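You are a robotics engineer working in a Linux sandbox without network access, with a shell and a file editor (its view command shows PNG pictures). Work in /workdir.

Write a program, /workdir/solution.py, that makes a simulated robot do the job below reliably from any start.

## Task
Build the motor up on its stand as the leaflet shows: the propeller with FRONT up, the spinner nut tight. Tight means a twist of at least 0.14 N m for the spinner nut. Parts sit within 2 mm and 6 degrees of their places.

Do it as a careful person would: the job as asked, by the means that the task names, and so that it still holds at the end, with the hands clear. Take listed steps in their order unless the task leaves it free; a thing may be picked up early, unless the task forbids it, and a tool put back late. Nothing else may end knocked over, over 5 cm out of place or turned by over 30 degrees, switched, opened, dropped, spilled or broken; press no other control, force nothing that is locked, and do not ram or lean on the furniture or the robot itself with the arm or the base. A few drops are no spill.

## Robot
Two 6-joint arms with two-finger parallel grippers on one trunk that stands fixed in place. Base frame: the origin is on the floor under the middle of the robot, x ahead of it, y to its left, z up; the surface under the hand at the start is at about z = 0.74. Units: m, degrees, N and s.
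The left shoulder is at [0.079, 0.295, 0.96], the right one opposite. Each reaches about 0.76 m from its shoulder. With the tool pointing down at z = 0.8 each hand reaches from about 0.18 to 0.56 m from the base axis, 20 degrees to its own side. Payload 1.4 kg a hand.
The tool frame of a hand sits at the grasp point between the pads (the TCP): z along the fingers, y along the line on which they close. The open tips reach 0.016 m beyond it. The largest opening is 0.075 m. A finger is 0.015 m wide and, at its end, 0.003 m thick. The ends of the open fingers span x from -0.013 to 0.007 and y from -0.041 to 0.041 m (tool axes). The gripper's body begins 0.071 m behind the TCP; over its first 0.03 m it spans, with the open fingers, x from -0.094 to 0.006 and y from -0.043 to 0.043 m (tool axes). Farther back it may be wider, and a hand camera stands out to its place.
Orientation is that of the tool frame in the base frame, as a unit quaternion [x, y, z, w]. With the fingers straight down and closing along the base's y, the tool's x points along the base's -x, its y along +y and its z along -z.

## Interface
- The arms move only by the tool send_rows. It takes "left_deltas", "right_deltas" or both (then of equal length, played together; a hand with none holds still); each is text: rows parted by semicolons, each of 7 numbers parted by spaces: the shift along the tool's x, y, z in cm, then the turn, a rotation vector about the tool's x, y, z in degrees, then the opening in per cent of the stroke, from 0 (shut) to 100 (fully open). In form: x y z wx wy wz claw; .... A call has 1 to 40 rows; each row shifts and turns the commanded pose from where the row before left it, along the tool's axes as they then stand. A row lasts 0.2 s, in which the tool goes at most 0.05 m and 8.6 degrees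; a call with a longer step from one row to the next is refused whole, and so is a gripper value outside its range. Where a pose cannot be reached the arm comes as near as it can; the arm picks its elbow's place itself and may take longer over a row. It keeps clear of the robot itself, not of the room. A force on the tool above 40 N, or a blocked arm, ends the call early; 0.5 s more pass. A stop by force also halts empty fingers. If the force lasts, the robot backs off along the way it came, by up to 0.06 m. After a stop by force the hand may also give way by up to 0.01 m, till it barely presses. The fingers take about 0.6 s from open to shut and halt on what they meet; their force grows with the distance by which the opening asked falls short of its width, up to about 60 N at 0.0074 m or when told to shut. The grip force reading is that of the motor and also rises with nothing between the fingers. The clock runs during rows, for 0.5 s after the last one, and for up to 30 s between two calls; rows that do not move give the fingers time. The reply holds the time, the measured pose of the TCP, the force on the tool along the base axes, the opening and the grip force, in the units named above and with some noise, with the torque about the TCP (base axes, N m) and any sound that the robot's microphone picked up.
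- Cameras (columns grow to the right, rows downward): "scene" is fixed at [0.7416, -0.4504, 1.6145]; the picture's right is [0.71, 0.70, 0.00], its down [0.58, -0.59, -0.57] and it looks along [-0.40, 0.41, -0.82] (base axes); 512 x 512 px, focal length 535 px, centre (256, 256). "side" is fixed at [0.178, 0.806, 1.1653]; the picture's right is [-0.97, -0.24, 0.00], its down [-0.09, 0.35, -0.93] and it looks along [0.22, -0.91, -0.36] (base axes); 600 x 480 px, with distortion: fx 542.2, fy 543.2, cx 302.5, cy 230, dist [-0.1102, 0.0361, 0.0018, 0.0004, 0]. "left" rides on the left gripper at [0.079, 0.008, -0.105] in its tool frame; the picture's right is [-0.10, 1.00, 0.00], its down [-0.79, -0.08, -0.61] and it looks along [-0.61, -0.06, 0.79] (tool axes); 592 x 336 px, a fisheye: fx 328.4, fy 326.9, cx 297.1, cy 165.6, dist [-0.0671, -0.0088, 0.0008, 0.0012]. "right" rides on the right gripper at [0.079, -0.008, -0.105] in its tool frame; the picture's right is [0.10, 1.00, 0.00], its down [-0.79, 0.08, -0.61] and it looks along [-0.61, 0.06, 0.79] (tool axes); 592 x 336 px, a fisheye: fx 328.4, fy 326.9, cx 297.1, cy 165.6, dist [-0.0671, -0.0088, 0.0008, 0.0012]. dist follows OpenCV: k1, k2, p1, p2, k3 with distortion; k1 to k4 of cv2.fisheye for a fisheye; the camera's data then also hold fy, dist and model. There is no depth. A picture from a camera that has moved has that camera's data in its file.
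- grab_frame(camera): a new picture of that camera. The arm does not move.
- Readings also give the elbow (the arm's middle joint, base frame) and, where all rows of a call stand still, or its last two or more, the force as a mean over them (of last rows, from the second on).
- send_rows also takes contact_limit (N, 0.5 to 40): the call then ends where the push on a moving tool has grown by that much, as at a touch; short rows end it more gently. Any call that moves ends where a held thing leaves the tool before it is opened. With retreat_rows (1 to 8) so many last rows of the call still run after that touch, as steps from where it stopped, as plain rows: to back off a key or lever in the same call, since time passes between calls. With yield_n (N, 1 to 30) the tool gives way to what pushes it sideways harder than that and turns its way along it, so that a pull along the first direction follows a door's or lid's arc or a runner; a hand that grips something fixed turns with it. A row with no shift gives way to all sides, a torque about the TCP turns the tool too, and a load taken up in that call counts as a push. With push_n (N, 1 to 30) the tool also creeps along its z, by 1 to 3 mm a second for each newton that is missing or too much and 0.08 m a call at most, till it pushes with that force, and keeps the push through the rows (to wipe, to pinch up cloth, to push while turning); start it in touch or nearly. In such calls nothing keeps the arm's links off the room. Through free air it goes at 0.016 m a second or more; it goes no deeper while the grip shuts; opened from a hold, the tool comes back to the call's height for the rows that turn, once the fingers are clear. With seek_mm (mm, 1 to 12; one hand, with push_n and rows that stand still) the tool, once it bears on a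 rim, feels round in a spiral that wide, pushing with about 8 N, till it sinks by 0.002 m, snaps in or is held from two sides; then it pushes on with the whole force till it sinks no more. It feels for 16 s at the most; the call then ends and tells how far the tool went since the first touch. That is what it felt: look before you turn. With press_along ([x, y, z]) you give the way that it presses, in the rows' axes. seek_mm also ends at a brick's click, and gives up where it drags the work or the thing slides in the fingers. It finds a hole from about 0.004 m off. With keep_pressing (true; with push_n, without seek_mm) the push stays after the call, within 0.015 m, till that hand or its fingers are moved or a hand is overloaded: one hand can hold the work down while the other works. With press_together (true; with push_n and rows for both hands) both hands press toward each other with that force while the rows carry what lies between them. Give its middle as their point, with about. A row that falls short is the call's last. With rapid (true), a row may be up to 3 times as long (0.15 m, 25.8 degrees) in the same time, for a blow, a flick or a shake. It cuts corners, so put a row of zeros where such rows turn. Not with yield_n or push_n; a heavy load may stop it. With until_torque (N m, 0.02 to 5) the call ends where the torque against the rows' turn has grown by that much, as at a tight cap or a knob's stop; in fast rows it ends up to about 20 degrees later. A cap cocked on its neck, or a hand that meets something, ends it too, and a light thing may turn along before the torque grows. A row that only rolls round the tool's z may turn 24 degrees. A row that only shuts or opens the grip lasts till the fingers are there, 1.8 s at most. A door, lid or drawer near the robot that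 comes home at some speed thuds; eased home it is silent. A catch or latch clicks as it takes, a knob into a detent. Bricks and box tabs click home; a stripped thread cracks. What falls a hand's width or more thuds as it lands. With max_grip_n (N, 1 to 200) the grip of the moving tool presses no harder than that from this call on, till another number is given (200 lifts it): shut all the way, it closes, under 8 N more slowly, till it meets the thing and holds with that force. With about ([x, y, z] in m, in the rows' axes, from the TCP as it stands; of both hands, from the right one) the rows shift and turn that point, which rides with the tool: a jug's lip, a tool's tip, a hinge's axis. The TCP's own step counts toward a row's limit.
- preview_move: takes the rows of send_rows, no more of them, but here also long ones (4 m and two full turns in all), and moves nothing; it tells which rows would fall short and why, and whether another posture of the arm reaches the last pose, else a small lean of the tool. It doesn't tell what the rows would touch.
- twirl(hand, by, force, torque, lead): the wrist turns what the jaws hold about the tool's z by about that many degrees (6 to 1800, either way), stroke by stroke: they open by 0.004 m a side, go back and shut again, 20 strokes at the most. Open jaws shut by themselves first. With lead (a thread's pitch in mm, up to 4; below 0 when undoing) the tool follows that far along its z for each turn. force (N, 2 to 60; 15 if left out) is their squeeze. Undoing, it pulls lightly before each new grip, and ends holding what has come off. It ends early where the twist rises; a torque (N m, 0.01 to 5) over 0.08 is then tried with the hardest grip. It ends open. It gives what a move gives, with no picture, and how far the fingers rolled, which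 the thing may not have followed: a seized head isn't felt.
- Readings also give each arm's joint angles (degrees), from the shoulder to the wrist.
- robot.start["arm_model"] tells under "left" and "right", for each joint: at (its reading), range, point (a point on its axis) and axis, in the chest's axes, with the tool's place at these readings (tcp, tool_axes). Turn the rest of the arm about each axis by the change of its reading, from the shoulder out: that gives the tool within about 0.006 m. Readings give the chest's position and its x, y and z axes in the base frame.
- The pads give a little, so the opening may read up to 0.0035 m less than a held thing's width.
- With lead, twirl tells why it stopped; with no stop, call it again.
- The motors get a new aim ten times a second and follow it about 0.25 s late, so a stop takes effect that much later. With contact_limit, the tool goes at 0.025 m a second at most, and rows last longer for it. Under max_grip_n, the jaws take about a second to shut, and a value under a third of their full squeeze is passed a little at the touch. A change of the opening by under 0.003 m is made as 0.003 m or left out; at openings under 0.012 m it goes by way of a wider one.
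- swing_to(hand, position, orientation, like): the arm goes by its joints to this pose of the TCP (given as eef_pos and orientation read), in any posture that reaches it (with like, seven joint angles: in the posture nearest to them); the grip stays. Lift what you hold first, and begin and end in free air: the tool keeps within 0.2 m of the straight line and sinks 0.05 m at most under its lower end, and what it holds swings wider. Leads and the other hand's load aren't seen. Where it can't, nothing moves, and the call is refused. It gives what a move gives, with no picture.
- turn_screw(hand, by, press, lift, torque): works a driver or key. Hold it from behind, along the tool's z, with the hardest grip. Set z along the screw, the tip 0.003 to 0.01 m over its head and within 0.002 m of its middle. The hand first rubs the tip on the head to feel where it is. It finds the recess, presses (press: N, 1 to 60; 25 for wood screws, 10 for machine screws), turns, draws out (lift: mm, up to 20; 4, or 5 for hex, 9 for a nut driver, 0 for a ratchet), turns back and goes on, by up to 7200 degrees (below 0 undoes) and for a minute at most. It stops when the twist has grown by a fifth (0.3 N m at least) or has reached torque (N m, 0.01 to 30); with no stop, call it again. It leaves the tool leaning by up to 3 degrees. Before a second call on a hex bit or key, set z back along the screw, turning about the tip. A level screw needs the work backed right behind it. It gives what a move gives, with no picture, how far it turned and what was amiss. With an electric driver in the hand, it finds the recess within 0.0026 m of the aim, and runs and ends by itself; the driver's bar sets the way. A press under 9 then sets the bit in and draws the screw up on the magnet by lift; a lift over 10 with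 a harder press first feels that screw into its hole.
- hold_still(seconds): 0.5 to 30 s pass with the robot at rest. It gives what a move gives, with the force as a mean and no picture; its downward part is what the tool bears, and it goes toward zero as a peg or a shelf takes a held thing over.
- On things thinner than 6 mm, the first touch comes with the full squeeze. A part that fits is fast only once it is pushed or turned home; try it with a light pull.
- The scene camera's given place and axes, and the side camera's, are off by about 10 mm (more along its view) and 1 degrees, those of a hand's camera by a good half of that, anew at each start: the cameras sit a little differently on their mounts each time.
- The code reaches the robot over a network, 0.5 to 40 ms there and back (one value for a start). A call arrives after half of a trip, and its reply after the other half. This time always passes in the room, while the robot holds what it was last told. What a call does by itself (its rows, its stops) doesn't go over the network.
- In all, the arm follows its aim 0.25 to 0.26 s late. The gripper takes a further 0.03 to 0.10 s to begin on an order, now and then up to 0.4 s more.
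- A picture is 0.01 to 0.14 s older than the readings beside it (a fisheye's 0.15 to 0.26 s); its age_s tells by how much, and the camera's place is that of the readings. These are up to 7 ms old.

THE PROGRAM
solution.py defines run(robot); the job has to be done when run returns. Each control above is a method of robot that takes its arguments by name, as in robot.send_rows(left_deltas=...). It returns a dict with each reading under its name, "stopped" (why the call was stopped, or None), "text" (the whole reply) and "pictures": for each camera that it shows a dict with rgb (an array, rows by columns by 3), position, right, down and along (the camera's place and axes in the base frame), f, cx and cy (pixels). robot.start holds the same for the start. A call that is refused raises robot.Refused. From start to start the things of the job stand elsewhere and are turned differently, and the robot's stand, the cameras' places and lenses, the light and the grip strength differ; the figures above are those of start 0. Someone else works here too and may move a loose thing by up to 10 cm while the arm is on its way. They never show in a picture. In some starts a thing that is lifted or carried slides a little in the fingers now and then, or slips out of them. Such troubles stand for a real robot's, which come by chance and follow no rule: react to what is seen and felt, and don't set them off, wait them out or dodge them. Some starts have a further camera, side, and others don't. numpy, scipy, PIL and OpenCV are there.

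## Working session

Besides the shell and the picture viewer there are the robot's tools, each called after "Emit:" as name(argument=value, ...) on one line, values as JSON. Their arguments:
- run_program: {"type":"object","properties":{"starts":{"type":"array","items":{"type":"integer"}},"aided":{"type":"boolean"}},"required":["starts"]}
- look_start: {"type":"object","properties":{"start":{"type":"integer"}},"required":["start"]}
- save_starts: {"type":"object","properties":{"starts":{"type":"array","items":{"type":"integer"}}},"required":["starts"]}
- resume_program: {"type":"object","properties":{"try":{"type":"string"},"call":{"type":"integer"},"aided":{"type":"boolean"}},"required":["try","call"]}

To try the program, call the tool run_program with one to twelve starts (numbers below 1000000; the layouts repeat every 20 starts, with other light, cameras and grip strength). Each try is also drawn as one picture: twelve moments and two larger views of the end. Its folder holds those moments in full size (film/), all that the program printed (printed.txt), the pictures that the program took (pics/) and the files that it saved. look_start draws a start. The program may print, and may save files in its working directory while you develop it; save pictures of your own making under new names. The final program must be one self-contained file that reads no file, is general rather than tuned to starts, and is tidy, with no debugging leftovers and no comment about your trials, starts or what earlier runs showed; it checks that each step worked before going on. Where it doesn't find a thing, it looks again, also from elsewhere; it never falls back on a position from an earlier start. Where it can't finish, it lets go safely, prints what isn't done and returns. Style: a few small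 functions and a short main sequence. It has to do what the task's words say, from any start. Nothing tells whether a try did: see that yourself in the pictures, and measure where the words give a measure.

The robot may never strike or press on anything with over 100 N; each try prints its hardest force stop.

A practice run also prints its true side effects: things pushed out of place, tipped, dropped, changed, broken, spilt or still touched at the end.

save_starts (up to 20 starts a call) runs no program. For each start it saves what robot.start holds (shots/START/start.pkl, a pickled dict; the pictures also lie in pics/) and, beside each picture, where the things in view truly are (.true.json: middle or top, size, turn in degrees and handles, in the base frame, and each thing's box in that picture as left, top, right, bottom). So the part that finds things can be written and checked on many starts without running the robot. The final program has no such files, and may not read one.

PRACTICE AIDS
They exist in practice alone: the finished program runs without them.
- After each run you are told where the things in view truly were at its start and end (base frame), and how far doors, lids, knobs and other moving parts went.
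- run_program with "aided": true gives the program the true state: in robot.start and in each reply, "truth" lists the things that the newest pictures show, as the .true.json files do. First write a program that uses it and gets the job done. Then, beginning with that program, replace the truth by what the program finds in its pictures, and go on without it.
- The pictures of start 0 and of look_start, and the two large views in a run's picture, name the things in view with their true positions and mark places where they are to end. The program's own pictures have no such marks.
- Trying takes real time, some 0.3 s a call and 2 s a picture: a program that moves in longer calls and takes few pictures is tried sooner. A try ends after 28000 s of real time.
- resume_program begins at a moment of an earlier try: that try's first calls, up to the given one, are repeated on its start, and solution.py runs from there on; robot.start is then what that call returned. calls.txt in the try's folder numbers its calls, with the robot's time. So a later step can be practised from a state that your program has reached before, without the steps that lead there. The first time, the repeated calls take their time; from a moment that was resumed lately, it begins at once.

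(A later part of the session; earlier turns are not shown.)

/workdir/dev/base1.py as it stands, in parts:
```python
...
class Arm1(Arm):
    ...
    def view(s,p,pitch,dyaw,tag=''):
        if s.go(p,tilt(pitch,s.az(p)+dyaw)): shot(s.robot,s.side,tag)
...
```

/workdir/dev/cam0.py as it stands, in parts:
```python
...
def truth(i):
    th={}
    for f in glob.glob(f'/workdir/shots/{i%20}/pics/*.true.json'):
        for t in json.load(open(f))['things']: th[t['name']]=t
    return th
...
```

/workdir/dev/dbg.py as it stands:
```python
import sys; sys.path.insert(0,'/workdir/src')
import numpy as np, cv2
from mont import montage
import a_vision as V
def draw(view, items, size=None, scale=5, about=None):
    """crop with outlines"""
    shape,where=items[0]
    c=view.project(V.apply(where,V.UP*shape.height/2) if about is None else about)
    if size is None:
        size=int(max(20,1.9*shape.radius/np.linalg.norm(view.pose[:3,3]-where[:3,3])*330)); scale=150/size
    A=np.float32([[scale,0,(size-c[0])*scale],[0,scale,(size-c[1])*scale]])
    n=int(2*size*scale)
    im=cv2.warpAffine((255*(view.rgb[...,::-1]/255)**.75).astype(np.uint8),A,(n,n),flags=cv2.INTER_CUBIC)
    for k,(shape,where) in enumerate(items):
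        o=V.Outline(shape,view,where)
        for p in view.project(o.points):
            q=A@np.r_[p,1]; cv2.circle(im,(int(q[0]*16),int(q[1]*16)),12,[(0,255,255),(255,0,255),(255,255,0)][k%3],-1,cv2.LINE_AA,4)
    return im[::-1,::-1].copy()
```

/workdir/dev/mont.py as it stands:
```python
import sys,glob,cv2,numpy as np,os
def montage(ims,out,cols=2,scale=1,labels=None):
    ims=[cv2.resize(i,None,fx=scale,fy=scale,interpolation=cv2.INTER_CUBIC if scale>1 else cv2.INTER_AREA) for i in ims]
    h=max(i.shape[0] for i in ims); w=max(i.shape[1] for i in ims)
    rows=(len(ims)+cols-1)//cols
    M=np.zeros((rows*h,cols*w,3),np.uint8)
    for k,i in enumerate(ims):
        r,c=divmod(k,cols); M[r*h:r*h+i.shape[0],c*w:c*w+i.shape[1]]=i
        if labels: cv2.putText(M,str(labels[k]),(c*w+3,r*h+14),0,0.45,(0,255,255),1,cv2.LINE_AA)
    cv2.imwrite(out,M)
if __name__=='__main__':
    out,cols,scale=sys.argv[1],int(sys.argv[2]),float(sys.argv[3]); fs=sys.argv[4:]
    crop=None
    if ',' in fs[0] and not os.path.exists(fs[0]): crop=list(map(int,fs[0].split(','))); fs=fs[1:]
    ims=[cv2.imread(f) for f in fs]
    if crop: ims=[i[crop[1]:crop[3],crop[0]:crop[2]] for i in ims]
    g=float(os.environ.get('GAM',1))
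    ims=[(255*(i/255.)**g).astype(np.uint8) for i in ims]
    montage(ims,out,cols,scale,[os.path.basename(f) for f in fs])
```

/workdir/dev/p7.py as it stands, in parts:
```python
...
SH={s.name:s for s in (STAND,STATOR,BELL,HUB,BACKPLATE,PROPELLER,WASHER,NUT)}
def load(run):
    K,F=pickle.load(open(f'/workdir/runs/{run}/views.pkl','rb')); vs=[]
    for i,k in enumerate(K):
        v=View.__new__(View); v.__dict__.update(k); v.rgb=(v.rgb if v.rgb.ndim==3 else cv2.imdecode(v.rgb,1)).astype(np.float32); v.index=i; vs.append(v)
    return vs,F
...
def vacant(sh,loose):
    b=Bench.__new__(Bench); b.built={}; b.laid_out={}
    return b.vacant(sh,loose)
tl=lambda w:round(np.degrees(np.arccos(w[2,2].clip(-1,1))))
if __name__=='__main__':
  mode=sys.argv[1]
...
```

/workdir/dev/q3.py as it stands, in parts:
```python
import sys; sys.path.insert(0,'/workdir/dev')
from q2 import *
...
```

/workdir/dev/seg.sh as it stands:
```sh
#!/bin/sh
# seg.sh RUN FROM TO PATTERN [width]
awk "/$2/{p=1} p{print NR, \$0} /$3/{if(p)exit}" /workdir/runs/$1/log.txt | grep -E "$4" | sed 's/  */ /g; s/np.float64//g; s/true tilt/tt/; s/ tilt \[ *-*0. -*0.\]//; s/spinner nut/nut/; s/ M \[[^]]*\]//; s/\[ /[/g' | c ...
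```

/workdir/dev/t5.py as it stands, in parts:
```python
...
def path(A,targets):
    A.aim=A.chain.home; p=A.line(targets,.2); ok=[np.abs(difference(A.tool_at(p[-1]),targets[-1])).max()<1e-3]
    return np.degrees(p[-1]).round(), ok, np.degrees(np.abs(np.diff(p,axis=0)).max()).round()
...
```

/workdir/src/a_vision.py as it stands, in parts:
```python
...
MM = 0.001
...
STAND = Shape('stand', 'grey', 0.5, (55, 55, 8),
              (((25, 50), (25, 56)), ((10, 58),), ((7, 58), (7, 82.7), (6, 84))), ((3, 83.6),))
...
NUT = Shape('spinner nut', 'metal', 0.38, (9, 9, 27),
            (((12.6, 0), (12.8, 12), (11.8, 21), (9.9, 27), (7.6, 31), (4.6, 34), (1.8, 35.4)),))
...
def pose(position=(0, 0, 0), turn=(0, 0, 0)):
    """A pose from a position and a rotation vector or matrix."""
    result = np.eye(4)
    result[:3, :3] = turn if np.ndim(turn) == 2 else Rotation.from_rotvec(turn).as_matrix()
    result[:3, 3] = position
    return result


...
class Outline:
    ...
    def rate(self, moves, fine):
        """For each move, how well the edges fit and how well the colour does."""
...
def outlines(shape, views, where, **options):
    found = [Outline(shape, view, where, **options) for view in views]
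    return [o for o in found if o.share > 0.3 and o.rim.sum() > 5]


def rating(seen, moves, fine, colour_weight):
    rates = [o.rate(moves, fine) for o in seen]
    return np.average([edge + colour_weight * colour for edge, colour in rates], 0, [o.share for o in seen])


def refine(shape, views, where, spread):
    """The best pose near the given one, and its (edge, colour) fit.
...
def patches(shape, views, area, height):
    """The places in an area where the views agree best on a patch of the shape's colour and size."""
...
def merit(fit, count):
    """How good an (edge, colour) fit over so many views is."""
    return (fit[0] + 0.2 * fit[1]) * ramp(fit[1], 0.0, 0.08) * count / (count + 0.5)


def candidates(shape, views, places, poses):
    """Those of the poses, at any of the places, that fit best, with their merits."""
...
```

Emit:
run_program(starts=[65,85,92,74,60,64,66,67,68,69,71,75], aided=true)

```text
start 65: the program ran to its end; ended at 1035 s after 452 calls; force stops 0; side effects: none; picture: runs/027_start65/film.png
truly, at the start (base frame, m): wound stator middle [0.286, 0.235, 0.763], turned -80.0 degrees; motor bell middle [0.256, -0.049, 0.785], turned -73.0 degrees; drive hub middle [0.328, 0.125, 0.768], turned -90.0 degrees; spinner backplate middle [0.328, -0.255, 0.766], turned -90.0 degrees; large propeller middle [0.453, -0.3, 0.769], turned -90.0 degrees; propeller washer middle [0.328, -0.335, 0.766], turned -90.0 degrees; spinner nut middle [0.443, 0.265, 0.77], turned -90.0 degrees; motor stand middle [0.368, -0.065, 0.794], turned -90.0 degrees; motor board middle [0.358, -0.065, 0.755], turned -90.0 degrees; motor leaflet middle [0.66, -0.129, 0.873], turned -90.0 degrees
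truly, at the end (base frame, m): wound stator middle [0.368, -0.065, 0.821], turned -56.0 degrees; motor bell middle [0.368, -0.066, 0.844], turned -118.0 degrees; drive hub middle [0.368, -0.065, 0.845], turned -92.0 degrees; spinner backplate middle [0.368, -0.066, 0.851], turned -106.0 degrees; large propeller middle [0.368, -0.066, 0.859], turned -11.0 degrees; propeller washer middle [0.368, -0.066, 0.867], turned -45.0 degrees; spinner nut middle [0.368, -0.066, 0.887], turned -132.0 degrees; motor stand middle [0.368, -0.065, 0.794], turned -90.0 degrees; motor board middle [0.358, -0.065, 0.755], turned -90.0 degrees; trailing edge strip middle [0.58, -0.578, 0.755], turned 6.0 degrees; motor leaflet middle [0.66, -0.129, 0.873], turned -90.0 degrees; top spar middle [0.583, -0.63, 0.756], turned 0.0 degrees
With the spinner nut: it has moved
Done: the motor is built up and its nut is tight.

start 85: the program ran to its end; ended at 994 s after 437 calls; force stops 0; side effects: none; picture: runs/027_start85/film.png
truly, at the start (base frame, m): wound stator middle [0.286, 0.235, 0.763], turned -80.0 degrees; motor bell middle [0.256, -0.049, 0.785], turned -73.0 degrees; drive hub middle [0.328, 0.125, 0.768], turned -90.0 degrees; spinner backplate middle [0.328, -0.255, 0.766], turned -90.0 degrees; large propeller middle [0.453, -0.3, 0.769], turned -90.0 degrees; propeller washer middle [0.328, -0.335, 0.766], turned -90.0 degrees; spinner nut middle [0.443, 0.265, 0.77], turned -90.0 degrees; motor stand middle [0.368, -0.065, 0.794], turned -90.0 degrees; motor board middle [0.358, -0.065, 0.755], turned -90.0 degrees; motor leaflet middle [0.66, -0.129, 0.873], turned -90.0 degrees
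truly, at the end (base frame, m): wound stator middle [0.368, -0.065, 0.821], turned -55.0 degrees; motor bell middle [0.368, -0.066, 0.844], turned -119.0 degrees; drive hub middle [0.367, -0.066, 0.845], turned -93.0 degrees; spinner backplate middle [0.368, -0.066, 0.851], turned -109.0 degrees; large propeller middle [0.368, -0.066, 0.859], turned -11.0 degrees; propeller washer middle [0.367, -0.066, 0.867], turned -38.0 degrees; spinner nut middle [0.368, -0.066, 0.887], turned -138.0 degrees; motor stand middle [0.368, -0.065, 0.794], turned -90.0 degrees; motor board middle [0.358, -0.065, 0.755], turned -90.0 degrees; trailing edge strip middle [0.58, -0.578, 0.755], turned 6.0 degrees; motor leaflet middle [0.66, -0.129, 0.873], turned -90.0 degrees; top spar middle [0.583, -0.63, 0.756], turned 0.0 degrees
Done: the motor is built up and its nut is tight.

start 92: the program ran to its end; ended at 1064 s after 460 calls; force stops 0; side effects: none; picture: runs/027_start92/film.png
truly, at the start (base frame, m): wound stator middle [0.485, 0.005, 0.763], turned 147.0 degrees; motor bell middle [0.483, 0.363, 0.781], turned 162.0 degrees; drive hub middle [0.328, 0.125, 0.768], turned -90.0 degrees; spinner backplate middle [0.328, -0.255, 0.766], turned -90.0 degrees; large propeller middle [0.453, -0.3, 0.769], turned -90.0 degrees; propeller washer middle [0.328, -0.335, 0.766], turned -90.0 degrees; spinner nut middle [0.443, 0.265, 0.77], turned -90.0 degrees; motor stand middle [0.368, -0.065, 0.794], turned -90.0 degrees; motor board middle [0.358, -0.065, 0.755], turned -90.0 degrees; trailing edge strip middle [0.58, -0.578, 0.755], turned 6.0 degrees; motor leaflet middle [0.679, 0.036, 0.873], turned -91.0 degrees; top spar middle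 [0.583, -0.63, 0.756], turned 0.0 degrees; leading edge dowel middle [0.583, -0.664, 0.756], turned 0.0 degrees; rear spar middle [0.582, -0.696, 0.757], turned 0.0 degrees
truly, at the end (base frame, m): wound stator middle [0.368, -0.065, 0.821], turned 131.0 degrees; motor bell middle [0.368, -0.065, 0.844], turned 26.0 degrees; drive hub middle [0.368, -0.065, 0.845], turned -93.0 degrees; spinner backplate middle [0.368, -0.065, 0.851], turned -108.0 degrees; large propeller middle [0.368, -0.065, 0.859], turned -10.0 degrees; propeller washer middle [0.368, -0.065, 0.867], turned -44.0 degrees; spinner nut middle [0.368, -0.065, 0.887], turned -137.0 degrees; motor stand middle [0.368, -0.065, 0.794], turned -90.0 degrees; motor board middle [0.358, -0.065, 0.755], turned -90.0 degrees; trailing edge strip middle [0.58, -0.578, 0.755], turned 6.0 degrees; top spar middle [0.583, -0.63, 0.756], turned 0.0 degrees
truly, parts that move: spares box front wall turns from 90 (shut) to 0 (open) degrees: -0 at the start, -0 to -0 on the way, -0 at the end; spares box wall top turns from 90 (shut) to 0 (open) degrees: -0 at the start, -0 to -0 on the way, -0 at the end; spares box inner wall turns from 90 (shut) to 0 (open) degrees: -0 at the start, -0 to -0 on the way, -0 at the end; spares box right front ear turns from 90 (shut) to 0 (open) degrees: -0 at the start, -0 to -0 on the way, -0 at the end
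Done: the motor is built up and its nut is tight.

start 74: the program ran to its end; ended at 1001 s after 429 calls; force stops 0; side effects: none; picture: runs/027_start74/film.png
truly, at the start (base frame, m): wound stator middle [0.495, 0.058, 0.763], turned -39.0 degrees; motor bell middle [0.341, 0.274, 0.785], turned 49.0 degrees; drive hub middle [0.328, 0.175, 0.768], turned -90.0 degrees; spinner backplate middle [0.328, -0.205, 0.766], turned -90.0 degrees; large propeller middle [0.453, -0.25, 0.769], turned -90.0 degrees; propeller washer middle [0.328, -0.285, 0.766], turned -90.0 degrees; spinner nut middle [0.455, 0.352, 0.77], turned 132.0 degrees; motor stand middle [0.368, -0.015, 0.794], turned -90.0 degrees; motor board middle [0.358, -0.015, 0.755], turned -90.0 degrees; motor leaflet middle [0.666, -0.102, 0.873], turned -87.0 degrees
truly, at the end (base frame, m): wound stator middle [0.368, -0.015, 0.821], turned -56.0 degrees; motor bell middle [0.369, -0.016, 0.844], turned 52.0 degrees; drive hub middle [0.369, -0.016, 0.845], turned -81.0 degrees; spinner backplate middle [0.369, -0.016, 0.851], turned -97.0 degrees; large propeller middle [0.368, -0.016, 0.859], turned 177.0 degrees; propeller washer middle [0.368, -0.016, 0.867], turned -138.0 degrees; spinner nut middle [0.369, -0.016, 0.887], turned 76.0 degrees; motor stand middle [0.369, -0.015, 0.794], turned -90.0 degrees; trailing edge strip middle [0.58, -0.528, 0.755], turned 6.0 degrees; motor board middle [0.358, -0.015, 0.755], turned -90.0 degrees; top spar middle [0.583, -0.58, 0.756], turned 0.0 degrees; leading edge dowel middle [0.583, -0.614, 0.756], turned 0.0 degrees
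Done: the motor is built up and its nut is tight.

start 60: the program ran to its end; ended at 1022 s after 437 calls; force stops 0; side effects: none; picture: runs/027_start60/film.png
truly, at the start (base frame, m): wound stator middle [0.404, 0.335, 0.763], turned -24.0 degrees; motor bell middle [0.52, 0.202, 0.785], turned -134.0 degrees; drive hub middle [0.328, 0.125, 0.768], turned -90.0 degrees; spinner backplate middle [0.328, -0.255, 0.766], turned -90.0 degrees; large propeller middle [0.453, -0.3, 0.769], turned -90.0 degrees; propeller washer middle [0.328, -0.335, 0.766], turned -90.0 degrees; spinner nut middle [0.443, 0.265, 0.77], turned -90.0 degrees; motor stand middle [0.368, -0.065, 0.794], turned -90.0 degrees; motor board middle [0.358, -0.065, 0.755], turned -90.0 degrees; motor leaflet middle [0.676, -0.104, 0.873], turned -96.0 degrees
truly, at the end (base frame, m): wound stator middle [0.368, -0.065, 0.821], turned -81.0 degrees; motor bell middle [0.368, -0.066, 0.844], turned -173.0 degrees; drive hub middle [0.368, -0.067, 0.845], turned -92.0 degrees; spinner backplate middle [0.368, -0.067, 0.851], turned -109.0 degrees; large propeller middle [0.368, -0.066, 0.859], turned -10.0 degrees; propeller washer middle [0.368, -0.066, 0.867], turned -46.0 degrees; spinner nut middle [0.368, -0.066, 0.887], turned -136.0 degrees; motor stand middle [0.368, -0.066, 0.794], turned -90.0 degrees; motor board middle [0.358, -0.065, 0.755], turned -90.0 degrees; trailing edge strip middle [0.58, -0.578, 0.755], turned 6.0 degrees; top spar middle [0.583, -0.63, 0.756], turned 0.0 degrees
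truly, parts that move: spares box inner wall turns from 90 (shut) to 0 (open) degrees: -0 at the start, -0 to -0 on the way, -0 at the end; spares box wall top turns from 90 (shut) to 0 (open) degrees: -0 at the start, -0 to -0 on the way, -0 at the end
Done: the motor is built up and its nut is tight.

start 64: the program ran to its end; ended at 977 s after 422 calls; force stops 0; side effects: none; picture: runs/027_start64/film.png
truly, at the start (base frame, m): wound stator middle [0.342, 0.325, 0.763], turned -179.0 degrees; motor bell middle [0.52, 0.276, 0.785], turned 153.0 degrees; drive hub middle [0.328, 0.175, 0.768], turned -90.0 degrees; spinner backplate middle [0.328, -0.205, 0.766], turned -90.0 degrees; large propeller middle [0.453, -0.25, 0.769], turned -90.0 degrees; propeller washer middle [0.328, -0.285, 0.766], turned -90.0 degrees; spinner nut middle [0.443, 0.315, 0.77], turned -90.0 degrees; motor stand middle [0.368, -0.015, 0.794], turned -90.0 degrees; motor board middle [0.358, -0.015, 0.755], turned -90.0 degrees; trailing edge strip middle [0.58, -0.528, 0.755], turned 6.0 degrees; top spar middle [0.583, -0.58, 0.756], turned 0.0 degrees; leading edge dowel middle [0.583, -0.614, 0.756], turned 0.0 degrees; rear spar middle [0.581, -0.646, 0.757], turned 0.0 degrees
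truly, at the end (base frame, m): wound stator middle [0.368, -0.016, 0.821], turned 175.0 degrees; motor bell middle [0.368, -0.016, 0.844], turned 110.0 degrees; drive hub middle [0.367, -0.016, 0.845], turned -81.0 degrees; spinner backplate middle [0.368, -0.016, 0.851], turned -97.0 degrees; large propeller middle [0.368, -0.016, 0.859], turned 179.0 degrees; propeller washer middle [0.367, -0.016, 0.867], turned -140.0 degrees; spinner nut middle [0.368, -0.016, 0.887], turned -139.0 degrees; trailing edge strip middle [0.58, -0.528, 0.755], turned 6.0 degrees; motor stand middle [0.368, -0.015, 0.794], turned -90.0 degrees; motor board middle [0.358, -0.015, 0.755], turned -90.0 degrees; top spar middle [0.583, -0.58, 0.756], turned 0.0 degrees; leading edge dowel middle [0.583, -0.614, 0.756], turned 0.0 degrees; motor leaflet middle [0.673, -0.117, 0.873], turned -87.0 degrees; rear spar middle [0.581, -0.646, 0.757], turned 0.0 degrees
Done: the motor is built up and its nut is tight.

start 66: the program ran to its end; ended at 982 s after 428 calls; force stops 0; side effects: none; picture: runs/027_start66/film.png
truly, at the start (base frame, m): wound stator middle [0.519, 0.073, 0.763], turned 97.0 degrees; motor bell middle [0.46, 0.184, 0.785], turned -46.0 degrees; drive hub middle [0.328, 0.175, 0.768], turned -90.0 degrees; spinner backplate middle [0.328, -0.205, 0.766], turned -90.0 degrees; large propeller middle [0.453, -0.25, 0.769], turned -90.0 degrees; propeller washer middle [0.328, -0.285, 0.766], turned -90.0 degrees; spinner nut middle [0.443, 0.315, 0.77], turned -90.0 degrees; motor stand middle [0.368, -0.015, 0.794], turned -90.0 degrees; motor board middle [0.358, -0.015, 0.755], turned -90.0 degrees; motor leaflet middle [0.673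, 0.103, 0.873], turned -93.0 degrees
truly, at the end (base frame, m): wound stator middle [0.368, -0.015, 0.821], turned 77.0 degrees; motor bell middle [0.368, -0.015, 0.844], turned -75.0 degrees; drive hub middle [0.368, -0.015, 0.845], turned -80.0 degrees; spinner backplate middle [0.368, -0.015, 0.851], turned -97.0 degrees; large propeller middle [0.368, -0.016, 0.859], turned 179.0 degrees; propeller washer middle [0.368, -0.016, 0.867], turned -139.0 degrees; spinner nut middle [0.368, -0.015, 0.887], turned -139.0 degrees; trailing edge strip middle [0.58, -0.528, 0.755], turned 6.0 degrees; motor stand middle [0.368, -0.015, 0.794], turned -90.0 degrees; motor board middle [0.358, -0.015, 0.755], turned -90.0 degrees; top spar middle [0.583, -0.58, 0.756], turned 0.0 degrees; leading edge dowel middle [0.583, -0.614, 0.756], turned 0.0 degrees; motor leaflet middle [0.673, 0.103, 0.873], turned -93.0 degrees; rear spar middle [0.581, -0.646, 0.757], turned 0.0 degrees
Done: the motor is built up and its nut is tight.

start 67: the program ran to its end; ended at 1010 s after 438 calls; force stops 0; side effects: none; picture: runs/027_start67/film.png
truly, at the start (base frame, m): wound stator middle [0.5, 0.024, 0.763], turned 140.0 degrees; motor bell middle [0.487, 0.196, 0.785], turned -88.0 degrees; drive hub middle [0.328, 0.075, 0.768], turned -90.0 degrees; spinner backplate middle [0.328, -0.305, 0.766], turned -90.0 degrees; large propeller middle [0.453, -0.35, 0.769], turned -90.0 degrees; propeller washer middle [0.328, -0.385, 0.766], turned -90.0 degrees; spinner nut middle [0.428, 0.258, 0.77], turned -144.0 degrees; motor stand middle [0.368, -0.115, 0.794], turned -90.0 degrees; motor board middle [0.358, -0.115, 0.755], turned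 -90.0 degrees; motor leaflet middle [0.692, -0.055, 0.873], turned -98.0 degrees
truly, at the end (base frame, m): wound stator middle [0.368, -0.115, 0.821], turned 119.0 degrees; motor bell middle [0.368, -0.115, 0.844], turned -127.0 degrees; drive hub middle [0.368, -0.115, 0.845], turned -88.0 degrees; spinner backplate middle [0.368, -0.115, 0.851], turned -14.0 degrees; large propeller middle [0.368, -0.116, 0.859], turned -18.0 degrees; propeller washer middle [0.368, -0.116, 0.867], turned -62.0 degrees; spinner nut middle [0.368, -0.115, 0.887], turned 169.0 degrees; motor stand middle [0.368, -0.115, 0.794], turned -90.0 degrees; motor board middle [0.358, -0.115, 0.755], turned -90.0 degrees
Done: the motor is built up and its nut is tight.

start 68: the program ran to its end; ended at 1016 s after 442 calls; force stops 0; side effects: none; picture: runs/027_start68/film.png
truly, at the start (base frame, m): wound stator middle [0.533, 0.31, 0.763], turned 63.0 degrees; motor bell middle [0.51, 0.096, 0.785], turned 132.0 degrees; drive hub middle [0.328, 0.225, 0.768], turned -90.0 degrees; spinner backplate middle [0.328, -0.155, 0.766], turned -90.0 degrees; large propeller middle [0.453, -0.2, 0.769], turned -90.0 degrees; propeller washer middle [0.328, -0.235, 0.766], turned -90.0 degrees; spinner nut middle [0.443, 0.365, 0.77], turned -90.0 degrees; motor stand middle [0.368, 0.035, 0.794], turned -90.0 degrees; trailing edge strip middle [0.58, -0.478, 0.755], turned 6.0 degrees; motor board middle [0.358, 0.035, 0.755], turned -90.0 degrees; top spar middle [0.583, -0.53, 0.756], turned 0.0 degrees; leading edge dowel middle [0.583, -0.564, 0.756], turned 0.0 degrees; rear spar middle [0.581, -0.596, 0.757], turned 0.0 degrees; main spar middle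 [0.581, -0.628, 0.759], turned 0.0 degrees
truly, at the end (base frame, m): wound stator middle [0.368, 0.035, 0.821], turned 21.0 degrees; motor bell middle [0.369, 0.036, 0.844], turned 116.0 degrees; drive hub middle [0.369, 0.036, 0.845], turned -84.0 degrees; spinner backplate middle [0.369, 0.036, 0.851], turned -101.0 degrees; large propeller middle [0.368, 0.036, 0.859], turned -174.0 degrees; propeller washer middle [0.368, 0.035, 0.867], turned -149.0 degrees; spinner nut middle [0.369, 0.036, 0.887], turned -141.0 degrees; trailing edge strip middle [0.58, -0.478, 0.755], turned 6.0 degrees; motor stand middle [0.369, 0.035, 0.794], turned -90.0 degrees; motor board middle [0.358, 0.035, 0.755], turned -90.0 degrees; top spar middle [0.583, -0.53, 0.756], turned 0.0 degrees; leading edge dowel middle [0.583, -0.564, 0.756], turned 0.0 degrees; rear spar middle [0.581, -0.596, 0.757], turned 0.0 degrees; main spar middle [0.581, -0.628, 0.759], turned 0.0 degrees
Done: the motor is built up and its nut is tight.

start 69: the program ran to its end; ended at 987 s after 430 calls; force stops 0; side effects: none; picture: runs/027_start69/film.png
truly, at the start (base frame, m): wound stator middle [0.357, 0.285, 0.763], turned -126.0 degrees; motor bell middle [0.515, 0.089, 0.785], turned 155.0 degrees; drive hub middle [0.378, 0.125, 0.768], turned -90.0 degrees; spinner backplate middle [0.378, -0.255, 0.766], turned -90.0 degrees; large propeller middle [0.503, -0.3, 0.769], turned -90.0 degrees; propeller washer middle [0.378, -0.335, 0.766], turned -90.0 degrees; spinner nut middle [0.5, 0.252, 0.77], turned -132.0 degrees; motor stand middle [0.418, -0.065, 0.794], turned -90.0 degrees; motor board middle [0.408, -0.065, 0.755], turned -90.0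 degrees
truly, at the end (base frame, m): wound stator middle [0.418, -0.066, 0.821], turned -137.0 degrees; motor bell middle [0.418, -0.066, 0.844], turned 132.0 degrees; drive hub middle [0.419, -0.065, 0.845], turned -112.0 degrees; spinner backplate middle [0.419, -0.065, 0.851], turned -67.0 degrees; large propeller middle [0.418, -0.066, 0.859], turned -8.0 degrees; propeller washer middle [0.418, -0.066, 0.867], turned -94.0 degrees; spinner nut middle [0.418, -0.066, 0.887], turned -172.0 degrees; motor stand middle [0.418, -0.065, 0.794], turned -90.0 degrees; motor board middle [0.408, -0.065, 0.755], turned -90.0 degrees; trailing edge strip middle [0.63, -0.578, 0.755], turned 6.0 degrees
Done: the motor is built up and its nut is tight.

start 71: the program ran to its end; ended at 1358 s after 568 calls; force stops 0; side effects: none; picture: runs/027_start71/film.png
truly, at the start (base frame, m): wound stator middle [0.587, 0.383, 0.763], turned -104.0 degrees; motor bell middle [0.552, 0.266, 0.785], turned 165.0 degrees; drive hub middle [0.428, 0.275, 0.768], turned -90.0 degrees; spinner backplate middle [0.428, -0.105, 0.766], turned -90.0 degrees; large propeller middle [0.553, -0.15, 0.769], turned -90.0 degrees; propeller washer middle [0.428, -0.185, 0.766], turned -90.0 degrees; spinner nut middle [0.532, 0.446, 0.77], turned -23.0 degrees; trailing edge strip middle [0.68, -0.428, 0.755], turned 6.0 degrees; top spar middle [0.683, -0.48, 0.756], turned 0.0 degrees
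truly, at the end (base frame, m): wound stator middle [0.469, 0.086, 0.821], turned -139.0 degrees; motor bell middle [0.469, 0.086, 0.844], turned 141.0 degrees; drive hub middle [0.469, 0.086, 0.845], turned -115.0 degrees; spinner backplate middle [0.469, 0.086, 0.851], turned -76.0 degrees; large propeller middle [0.469, 0.086, 0.859], turned -167.0 degrees; propeller washer middle [0.469, 0.086, 0.867], turned -90.0 degrees; spinner nut middle [0.469, 0.086, 0.887], turned -66.0 degrees; motor stand middle [0.469, 0.085, 0.794], turned -90.0 degrees; motor board middle [0.458, 0.085, 0.755], turned -90.0 degrees; trailing edge strip middle [0.68, -0.428, 0.755], turned 6.0 degrees; top spar middle [0.683, -0.48, 0.756], turned 0.0 degrees; leading edge dowel middle [0.683, -0.514, 0.756], turned 0.0 degrees
With the spinner nut: no hand can get at it
With the spinner nut: it is not clearly seen
Done: the motor is built up and its nut is tight.

start 75: the program ran to its end; ended at 1020 s after 443 calls; force stops 0; side effects: none; picture: runs/027_start75/film.png
truly, at the start (base frame, m): wound stator middle [0.495, 0.157, 0.763], turned -48.0 degrees; motor bell middle [0.519, -0.017, 0.785], turned -74.0 degrees; drive hub middle [0.378, 0.225, 0.768], turned -90.0 degrees; spinner backplate middle [0.378, -0.155, 0.766], turned -90.0 degrees; large propeller middle [0.503, -0.2, 0.769], turned -90.0 degrees; propeller washer middle [0.378, -0.235, 0.766], turned -90.0 degrees; spinner nut middle [0.493, 0.365, 0.77], turned -90.0 degrees; motor stand middle [0.418, 0.035, 0.794], turned -90.0 degrees; motor board middle [0.408, 0.035, 0.755], turned -90.0 degrees; trailing edge strip middle [0.63, -0.478, 0.755], turned 6.0 degrees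; top spar middle [0.633, -0.53, 0.756], turned 0.0 degrees; leading edge dowel middle [0.633, -0.564, 0.756], turned 0.0 degrees; rear spar middle [0.631, -0.596, 0.757], turned 0.0 degrees
truly, at the end (base frame, m): wound stator middle [0.418, 0.035, 0.821], turned -68.0 degrees; motor bell middle [0.419, 0.035, 0.844], turned -64.0 degrees; drive hub middle [0.419, 0.036, 0.845], turned -113.0 degrees; spinner backplate middle [0.419, 0.035, 0.851], turned -72.0 degrees; large propeller middle [0.419, 0.036, 0.859], turned -174.0 degrees; propeller washer middle [0.419, 0.036, 0.867], turned -96.0 degrees; spinner nut middle [0.419, 0.035, 0.887], turned -135.0 degrees; motor stand middle [0.418, 0.035, 0.794], turned -90.0 degrees; motor board middle [0.408, 0.035, 0.755], turned -90.0 degrees; trailing edge strip middle [0.63, -0.478, 0.755], turned 6.0 degrees; top spar middle [0.633, -0.53, 0.756], turned 0.0 degrees; leading edge dowel middle [0.633, -0.564, 0.756], turned 0.0 degrees
Done: the motor is built up and its nut is tight.
```

```bash
cd /workdir; cp -r src src_027; for r in runs/027_*; do echo -n "$(basename $r) "; grep -c TWIST $r/log.txt | tr '\n' ' '; grep -E "TWIST|NUTYAW" $r/log.txt | awk '/TWIST/{t=sprintf("%s/%s%s@%s",$2,$3,($6=="None"?"":"*"),$NF); if(on&&p)printf "%s ", p; p=t; next} /NUTYAW/{on=1; printf "%s[%d] ", p,$2; p=""}' | sed 's/0\././g'; echo; done; grep -h -o "heard: [a-z ]*" runs/027*/log.txt | sort | uniq -c; dev/seg.sh 027_start71 "FIT locate spinner" "YAWS" "FIT (locate|ready|survey)|GRIP|TROUBLE|AROUND|held|heard" 200
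```

```text
027_start60 30 .21/-.07@30[37] .35/-.21@36[37] .36/-.24@42[37] 
027_start64 29 .31/-.13@30[112] .3/-.16@36[112] .42/-.35@42[112] 
027_start65 29 .27/-.1@30[353] .29/-.18@36[346] .46/-.23@42[346] 
027_start66 29 .24/-.08@30[306] .32/-.18@36[296] .3/-.17@42[296] 
027_start67 29 .24/-.08@30[309] .28/-.18@36[296] .3/-.21@42[296] 
027_start68 29 .18/-.09@30[113] .31/-.22@36[103] .3/-.2@42[102] 
027_start69 29 .22/-.12@30[59] .31/-.2@36[56] .51/-.35@42[56] 
027_start71 33 .31/-.25@30[153] .23/-.14@36[153] .31/-.28@42[153] 
027_start74 28 .28/-.16@30[24] .36/-.21@36[24] 
027_start75 29 .23/-.17@30[293] .31/-.24@36[288] .39/-.3@42[289] 
027_start85 30 .27/-.07@30[344] .3/-.14@36[342] .37/-.26@42[342] .51/-.31@48[342] 
027_start92 31 .21/-.09@30[197] .29/-.11@36[197] .37/-.2@42[197] .44/-.27@48[197] 
451 FIT locate nut [65, 66] [282.8 311.9 1.9] tilt [-24. 8.] fit [0.25 0.41] ERR [-241.2 -99.1 1.9] tt 0 yaw -23.0
473 AROUND nut [218.55 372.39 4.28] (array([0.52, 0.41, 0. ]), 0, -23.0)
482 FIT locate nut [69, 70] [203.6 385.9 -1.1] tilt [7. -57.] fit [0.28 0.2 ] ERR [-320.4 -25.1 -1.1] tt 0 yaw -23.0
484 TROUBLE no hand can get at it (array([0.52, 0.41, 0. ]), 0, -23.0)
505 FIT locate nut [73, 74] [200.7 346.4 9.8] tilt [9. 49.] fit [0.25 0.21] ERR [-323.3 -64.6 9.8] tt 0 yaw -23.0
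522 AROUND nut [281.86 414.31 5.25] (array([0.52, 0.41, 0. ]), 0, -23.0)
552 AROUND nut [282.28 358.97 2.76] (array([0.52, 0.41, 0. ]), 0, -23.0)
576 AROUND nut [204.38 375.54 22.02] (array([0.52, 0.41, 0. ]), 0, -23.0)
601 AROUND nut [275.18 335.03 0.07] (array([0.52, 0.41, 0. ]), 0, -23.0)
602 TROUBLE it is not clearly seen (array([0.52, 0.41, 0. ]), 0, -23.0)
627 FIT locate nut [91, 92] [282.9 312. 2.5] tilt [-27. -12.] fit [0.32 0.36] ERR [-241.1 -99. 2.5] tt 0 yaw -23.0
649 AROUND nut [204.31 381.23 9.85] (array([0.52, 0.41, 0. ]), 0, -23.0)
660 FIT locate nut [95, 96] [196.9 354.2 22.4] tilt [16. 45.] fit [0.34 0.15] ERR [-327.1 -56.8 22.4] tt 0 yaw -23.0
676 AROUND nut [282.06 414.91 6.36] (array([0.52, 0.41, 0. ]), 0, -23.0)
699 AROUND nut None (array([0.52, 0.41, 0. ]), 0, -23.0)
727 FIT survey nut [103, 104, 105, 106, 107, 108, 109, 110] [524. 411.4 0. ] fit [0. 0.] ERR [0. 0.4 0. ] tt 0 yaw -23.0
745 FIT locate nut [111, 112] [524.1 411.3 0. ] fit [0.56 0.4 ] ERR [0.1 0.3 0. ] tt 0 yaw -23.0
747 GRIP nut left 15.0 16.316 16.316 room 0.108 0.108
753 FIT ready nut [113] [523.9 411.2 0. ] fit [0.59 0.43] ERR [-0.1 0.2 0. ] tt 0 yaw -23.0
759 held [2.88 0. 20.61] 24.6
```

```bash
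cd /workdir; dev/seg.sh 027_start71 "view 11" "GRIP stator" "FIT (find|survey) spinner" 200; export OMP_NUM_THREADS=1; python3 dev/fits.py 027_start71 4-7; cp view/a.png view/b.png; python3 dev/fits.py 027_start71 69-70
```

```text
51 FIT find nut [8, 9] [285.6 310.2 0. ] fit [0.42 0.4 ] ERR [-238.4 -100.8 0. ] tt 0 yaw -23.0
52 FIT find nut [7, 8, 9] [278.2 385.2 0. ] fit [0.35 0.29] ERR [-245.8 -25.8 0. ] tt 0 yaw -23.0
53 FIT find nut [4, 5, 6, 7, 8, 10, 11] [680.4 58.1 0. ] fit [0.27 0.27] ERR [156.4 -352.9 0. ] tt 0 yaw -23.0
54 FIT survey nut [4, 5, 6, 7, 8, 9, 10, 11] [285.6 310.2 0. ] fit [0. 0.] ERR [-238.4 -100.8 0. ] tt 0 yaw -23.0
```

View /workdir/view/b.png

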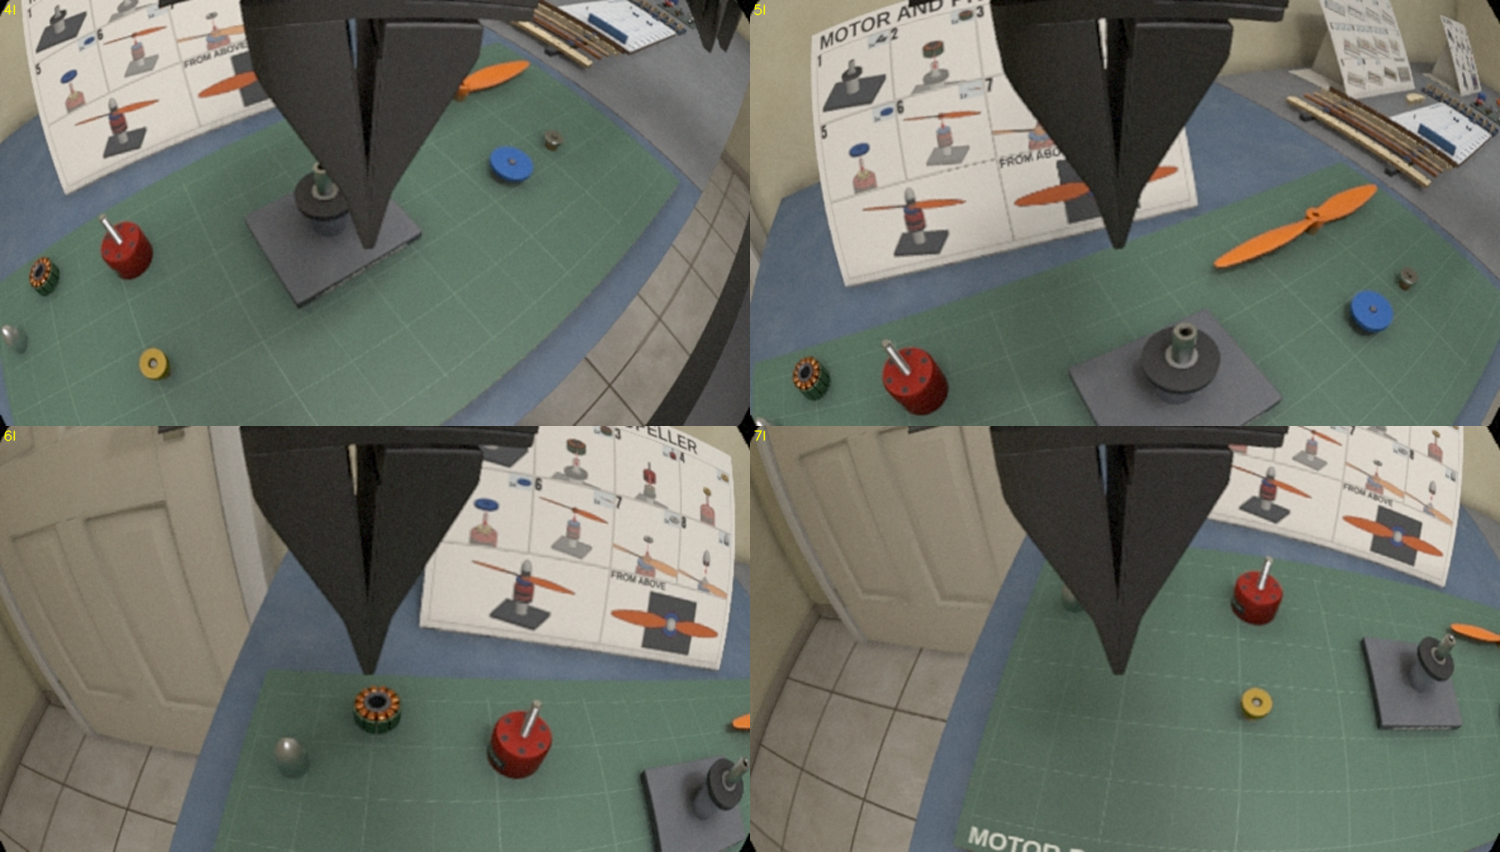

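View /workdir/view/a.png

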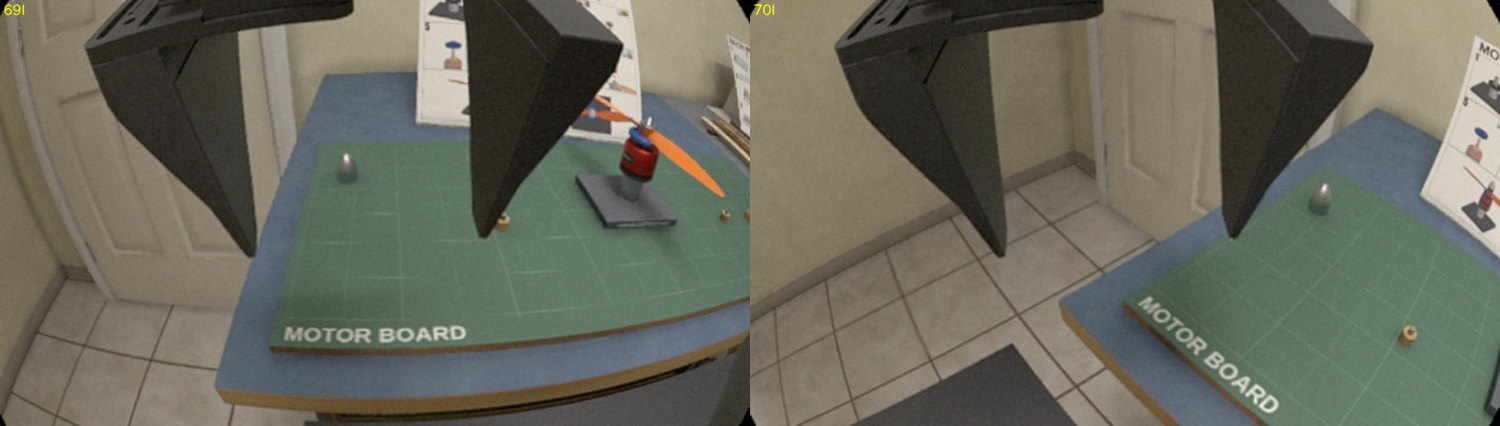

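```bash
cd /workdir; export OMP_NUM_THREADS=1; cat > dev/q4.py <<'E'
"""rank of the true nut in the survey stages"""
import sys; sys.path.insert(0,'/workdir/dev')
from p7 import *
def case(run):
    vs,F=load(run)
    first=[(n,i,w) for t,n,i,w,f in F if t=='survey'][0][1]
    loose={SH[n]:w for t,n,i,w,f in F if t=='survey' and i==first}
    views=[vs[i] for i in first]
    if views[-1].truth:
        off=loose[STAND][:2,3]-views[-1].truth['motor stand']['centre'][:2]; true=np.array(views[-1].truth['spinner nut']['centre'][:2])+off
    else: true=loose[NUT][:2,3]
    return views,loose,true
if __name__=='__main__':
  for run in sys.argv[1:]:
    views,loose,true=case(run); area=vacant(NUT,loose); shape=NUT
    P=patches(NUT,views,area,.027); d=np.linalg.norm(P[:,:2]-true,axis=1)
    steps = np.arange(-3 - shape.patch[1] // 6, 4 + shape.patch[1] // 6) * 2 * MM
    moves = np.array([(x, y, 0, 0, 0, 0) for x in steps for y in steps]); R=[]
    for p in P:
        seen=outlines(shape,views,pose(p),spacing=3*MM); R.append(rating(seen,moves,False,.2).max() if seen else 0)
    R=np.array(R); k=d.argmin()
    C=[(np.linalg.norm(w[:2,3]-true)<.005,m) for w,m in candidates(NUT,views,P,[pose()])]
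    w,f=refine(NUT,views,pose(np.r_[true,0]),(1,0,0)); n=len(outlines(NUT,views,w))
    print(run,'patch rank',k,'of',len(P),'d',round(d[k]*1e3),'rough',R[k].round(2),'others',np.sort(np.delete(R,k))[::-1][:4].round(2),'merit',[round(float(m),2) for t,m in C if t],'false',round(max([m for t,m in C if not t]),2),'true',f.round(2),n,round(merit(f,n),2),flush=True)
E
python3 dev/q4.py $(cd runs; ls -d 027_*) > /tmp/o1 2>&1 & python3 dev/q4.py $(cd runs; ls -d 026_*) > /tmp/o2 2>&1; wait; cat /tmp/o1 /tmp/o2
```

```text
027_start60 patch rank 1 of 20 d 1 rough 0.42 others [0.21 0.16 0.1  0.09] merit [0.57] false 0.24 true [0.54 0.39] 5 0.57
027_start64 patch rank 1 of 20 d 0 rough 0.45 others [0.25 0.2  0.15 0.12] merit [0.63] false 0.3 true [0.68 0.32] 3 0.63
027_start65 patch rank 1 of 20 d 1 rough 0.45 others [0.22 0.18 0.11 0.1 ] merit [0.6] false 0.23 true [0.58 0.4 ] 5 0.6
027_start66 patch rank 0 of 20 d 3 rough 0.45 others [0.15 0.1  0.07 0.06] merit [0.61] false 0.16 true [0.64 0.4 ] 3 0.61
027_start67 patch rank 1 of 20 d 0 rough 0.43 others [0.24 0.16 0.09 0.08] merit [0.57] false 0.27 true [0.58 0.3 ] 4 0.56
027_start68 patch rank 1 of 20 d 3 rough 0.4 others [0.22 0.15 0.12 0.11] merit [0.57] false 0.27 true [0.6  0.31] 3 0.57
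027_start69 patch rank 0 of 20 d 0 rough 0.46 others [0.37 0.29 0.24 0.22] merit [0.62] false 0.37 true [0.6  0.41] 5 0.62
027_start71 patch rank 12 of 20 d 1 rough 0.21 others [0.37 0.31 0.27 0.23] merit [] false 0.4 true [0.33 0.16] 4 0.32
027_start74 patch rank 1 of 20 d 4 rough 0.37 others [0.24 0.19 0.11 0.11] merit [0.54] false 0.28 true [0.55 0.22] 5 0.54
027_start75 patch rank 0 of 20 d 1 rough 0.39 others [0.39 0.38 0.28 0.21] merit [0.57] false 0.36 true [0.56 0.29] 5 0.57
027_start85 patch rank 1 of 20 d 1 rough 0.43 others [0.23 0.18 0.13 0.1 ] merit [0.54] false 0.25 true [0.52 0.36] 5 0.54
027_start92 patch rank 0 of 20 d 1 rough 0.45 others [0.22 0.21 0.12 0.07] merit [0.6] false 0.29 true [0.57 0.43] 5 0.6
026_start60 patch rank 1 of 20 d 1 rough 0.43 others [0.21 0.15 0.1  0.09] merit [0.56] false 0.23 true [0.54 0.38] 5 0.56
026_start61 patch rank 0 of 20 d 2 rough 0.45 others [0.3  0.19 0.19 0.19] merit [0.63] false 0.29 true [0.64 0.36] 4 0.63
026_start62 patch rank 1 of 20 d 1 rough 0.44 others [0.2  0.18 0.1  0.08] merit [0.6] false 0.25 true [0.6 0.4] 4 0.6
026_start63 patch rank 1 of 20 d 1 rough 0.46 others [0.35 0.31 0.26 0.23] merit [0.64] false 0.37 true [0.64 0.35] 5 0.64
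026_start65 patch rank 1 of 20 d 1 rough 0.44 others [0.22 0.2  0.18 0.14] merit [0.58] false 0.25 true [0.56 0.39] 5 0.58
026_start70 patch rank 1 of 20 d 1 rough 0.29 others [0.21 0.09 0.09 0.08] merit [0.43] false 0.24 true [0.44 0.25] 4 0.43
026_start72 patch rank 0 of 20 d 3 rough 0.44 others [0.23 0.21 0.09 0.09] merit [0.61] false 0.26 true [0.59 0.39] 5 0.61
026_start74 patch rank 1 of 20 d 1 rough 0.37 others [0.24 0.19 0.11 0.11] merit [0.56] false 0.27 true [0.57 0.23] 5 0.56
026_start76 patch rank 1 of 20 d 2 rough 0.32 others [0.2  0.13 0.11 0.07] merit [0.45] false 0.24 true [0.47 0.32] 3 0.45
026_start79 patch rank 0 of 20 d 2 rough 0.44 others [0.29 0.25 0.25 0.24] merit [0.61] false 0.33 true [0.59 0.39] 5 0.61
026_start81 patch rank 0 of 20 d 2 rough 0.46 others [0.33 0.3  0.23 0.22] merit [0.65] false 0.32 true [0.68 0.41] 3 0.65
026_start92 patch rank 0 of 20 d 1 rough 0.45 others [0.22 0.21 0.15 0.07] merit [0.6] false 0.29 true [0.58 0.4 ] 5 0.6
```

```bash
cd /workdir; export OMP_NUM_THREADS=1; cat > /tmp/t.py <<'E'
import sys; sys.path.insert(0,'/workdir/dev')
from q4 import *
import dbg
from mont import montage
ims=[]
for run in ('027_start71','026_start70','026_start76','027_start75'):
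    views,loose,true=case(run); w=pose(np.r_[true,0])
    for o in outlines(NUT,views,w):
        print(run,o.view.index,o.view.on_grid,'share',o.share.round(2),'dist',np.linalg.norm(o.view.pose[:3,3]-w[:3,3]).round(2),np.ravel(o.rate(np.zeros((1,6)),True)).round(2))
        if run!='027_start75': ims.append(cv2.resize(dbg.draw(o.view,[(dbg.V.NUT,w)]),(300,300)))
ims+=[ims[0]*0]*(12-len(ims))
cv2.imwrite('/workdir/view/a.png',np.vstack([np.hstack(ims[i:i+4]) for i in (0,4,8)]))
E
python3 /tmp/t.py; grep -E "grid|GRID" runs/027_start71/log.txt | head -12 | cut -c1-150
```

```text
027_start71 4 True share 0.81 dist 0.48 [0.48 0.34]
027_start71 6 True share 1.0 dist 0.34 [0.5  0.38]
027_start71 8 True share 1.0 dist 0.7 [-0.19 -0.1 ]
027_start71 9 True share 1.0 dist 0.67 [0.54 0.1 ]
026_start70 6 True share 0.68 dist 0.32 [0.27 0.34]
026_start70 7 True share 1.0 dist 0.37 [0.49 0.31]
026_start70 8 True share 1.0 dist 0.68 [0.49 0.21]
026_start70 9 True share 1.0 dist 0.65 [0.43 0.17]
026_start76 7 True share 1.0 dist 0.37 [0.5 0.3]
026_start76 8 True share 1.0 dist 0.65 [0.44 0.21]
026_start76 9 True share 1.0 dist 0.62 [0.46 0.46]
027_start75 4 True share 1.0 dist 0.43 [0.56 0.4 ]
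027_start75 6 True share 1.0 dist 0.32 [0.45 0.3 ]
027_start75 7 True share 0.56 dist 0.39 [0.55 0.06]
027_start75 8 True share 1.0 dist 0.65 [0.6  0.27]
027_start75 9 True share 1.0 dist 0.62 [0.64 0.35]
  grid left (556, np.float64(0.89)) miss [-15.32 -17.83   1.82   3.    -6.04  -0.44] sd [1.84 2.17 3.07]
  grid right (1411, np.float64(0.91)) miss [-6.39 17.17  2.5   0.74  1.98  0.03] sd [0.78 0.71 1.21]
  grid left (1925, np.float64(0.91)) miss [ 3.2  -2.49 -6.01 -0.04 -0.33  0.24] sd [0.4  0.52 0.49]
  grid right (1770, np.float64(0.91)) miss [-0.85 -0.59  0.41 -0.11  0.11 -0.15] sd [0.53 0.55 0.79]
  grid left (2880, np.float64(0.94)) miss [ 0.39  0.18  0.23 -0.01  0.    0.22] sd [0.43 0.33 0.36]
  grid left (1755, np.float64(0.96)) miss [-2.35 -2.01 -1.06  0.14  0.47 -0.3 ] sd [0.64 0.48 0.36]
  grid left (1212, np.float64(0.93)) miss [ 0.91 -0.64 -0.72  0.07  0.14  0.1 ] sd [0.88 0.62 0.53]
  grid left (2261, np.float64(0.92)) miss [ 1.25 -0.15  0.99  0.09 -0.44 -0.11] sd [0.4  0.46 0.39]
  grid right (3025, np.float64(0.92)) miss [ 3.59  0.17 -0.78 -0.81 -0.48  0.04] sd [0.42 0.35 0.39]
  grid right (2581, np.float64(0.97)) miss [-2.4   0.04 -0.84 -0.27  0.15  0.19] sd [0.44 0.32 0.31]
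  grid right (1502, np.float64(0.95)) miss [ 0.58  1.17  0.85  0.05 -0.18 -0.15] sd [0.62 0.56 0.78]
  grid right (1945, np.float64(0.94)) miss [-0.01  0.7  -0.02  0.06 -0.04  0.11] sd [0.5  0.51 0.7 ]
```

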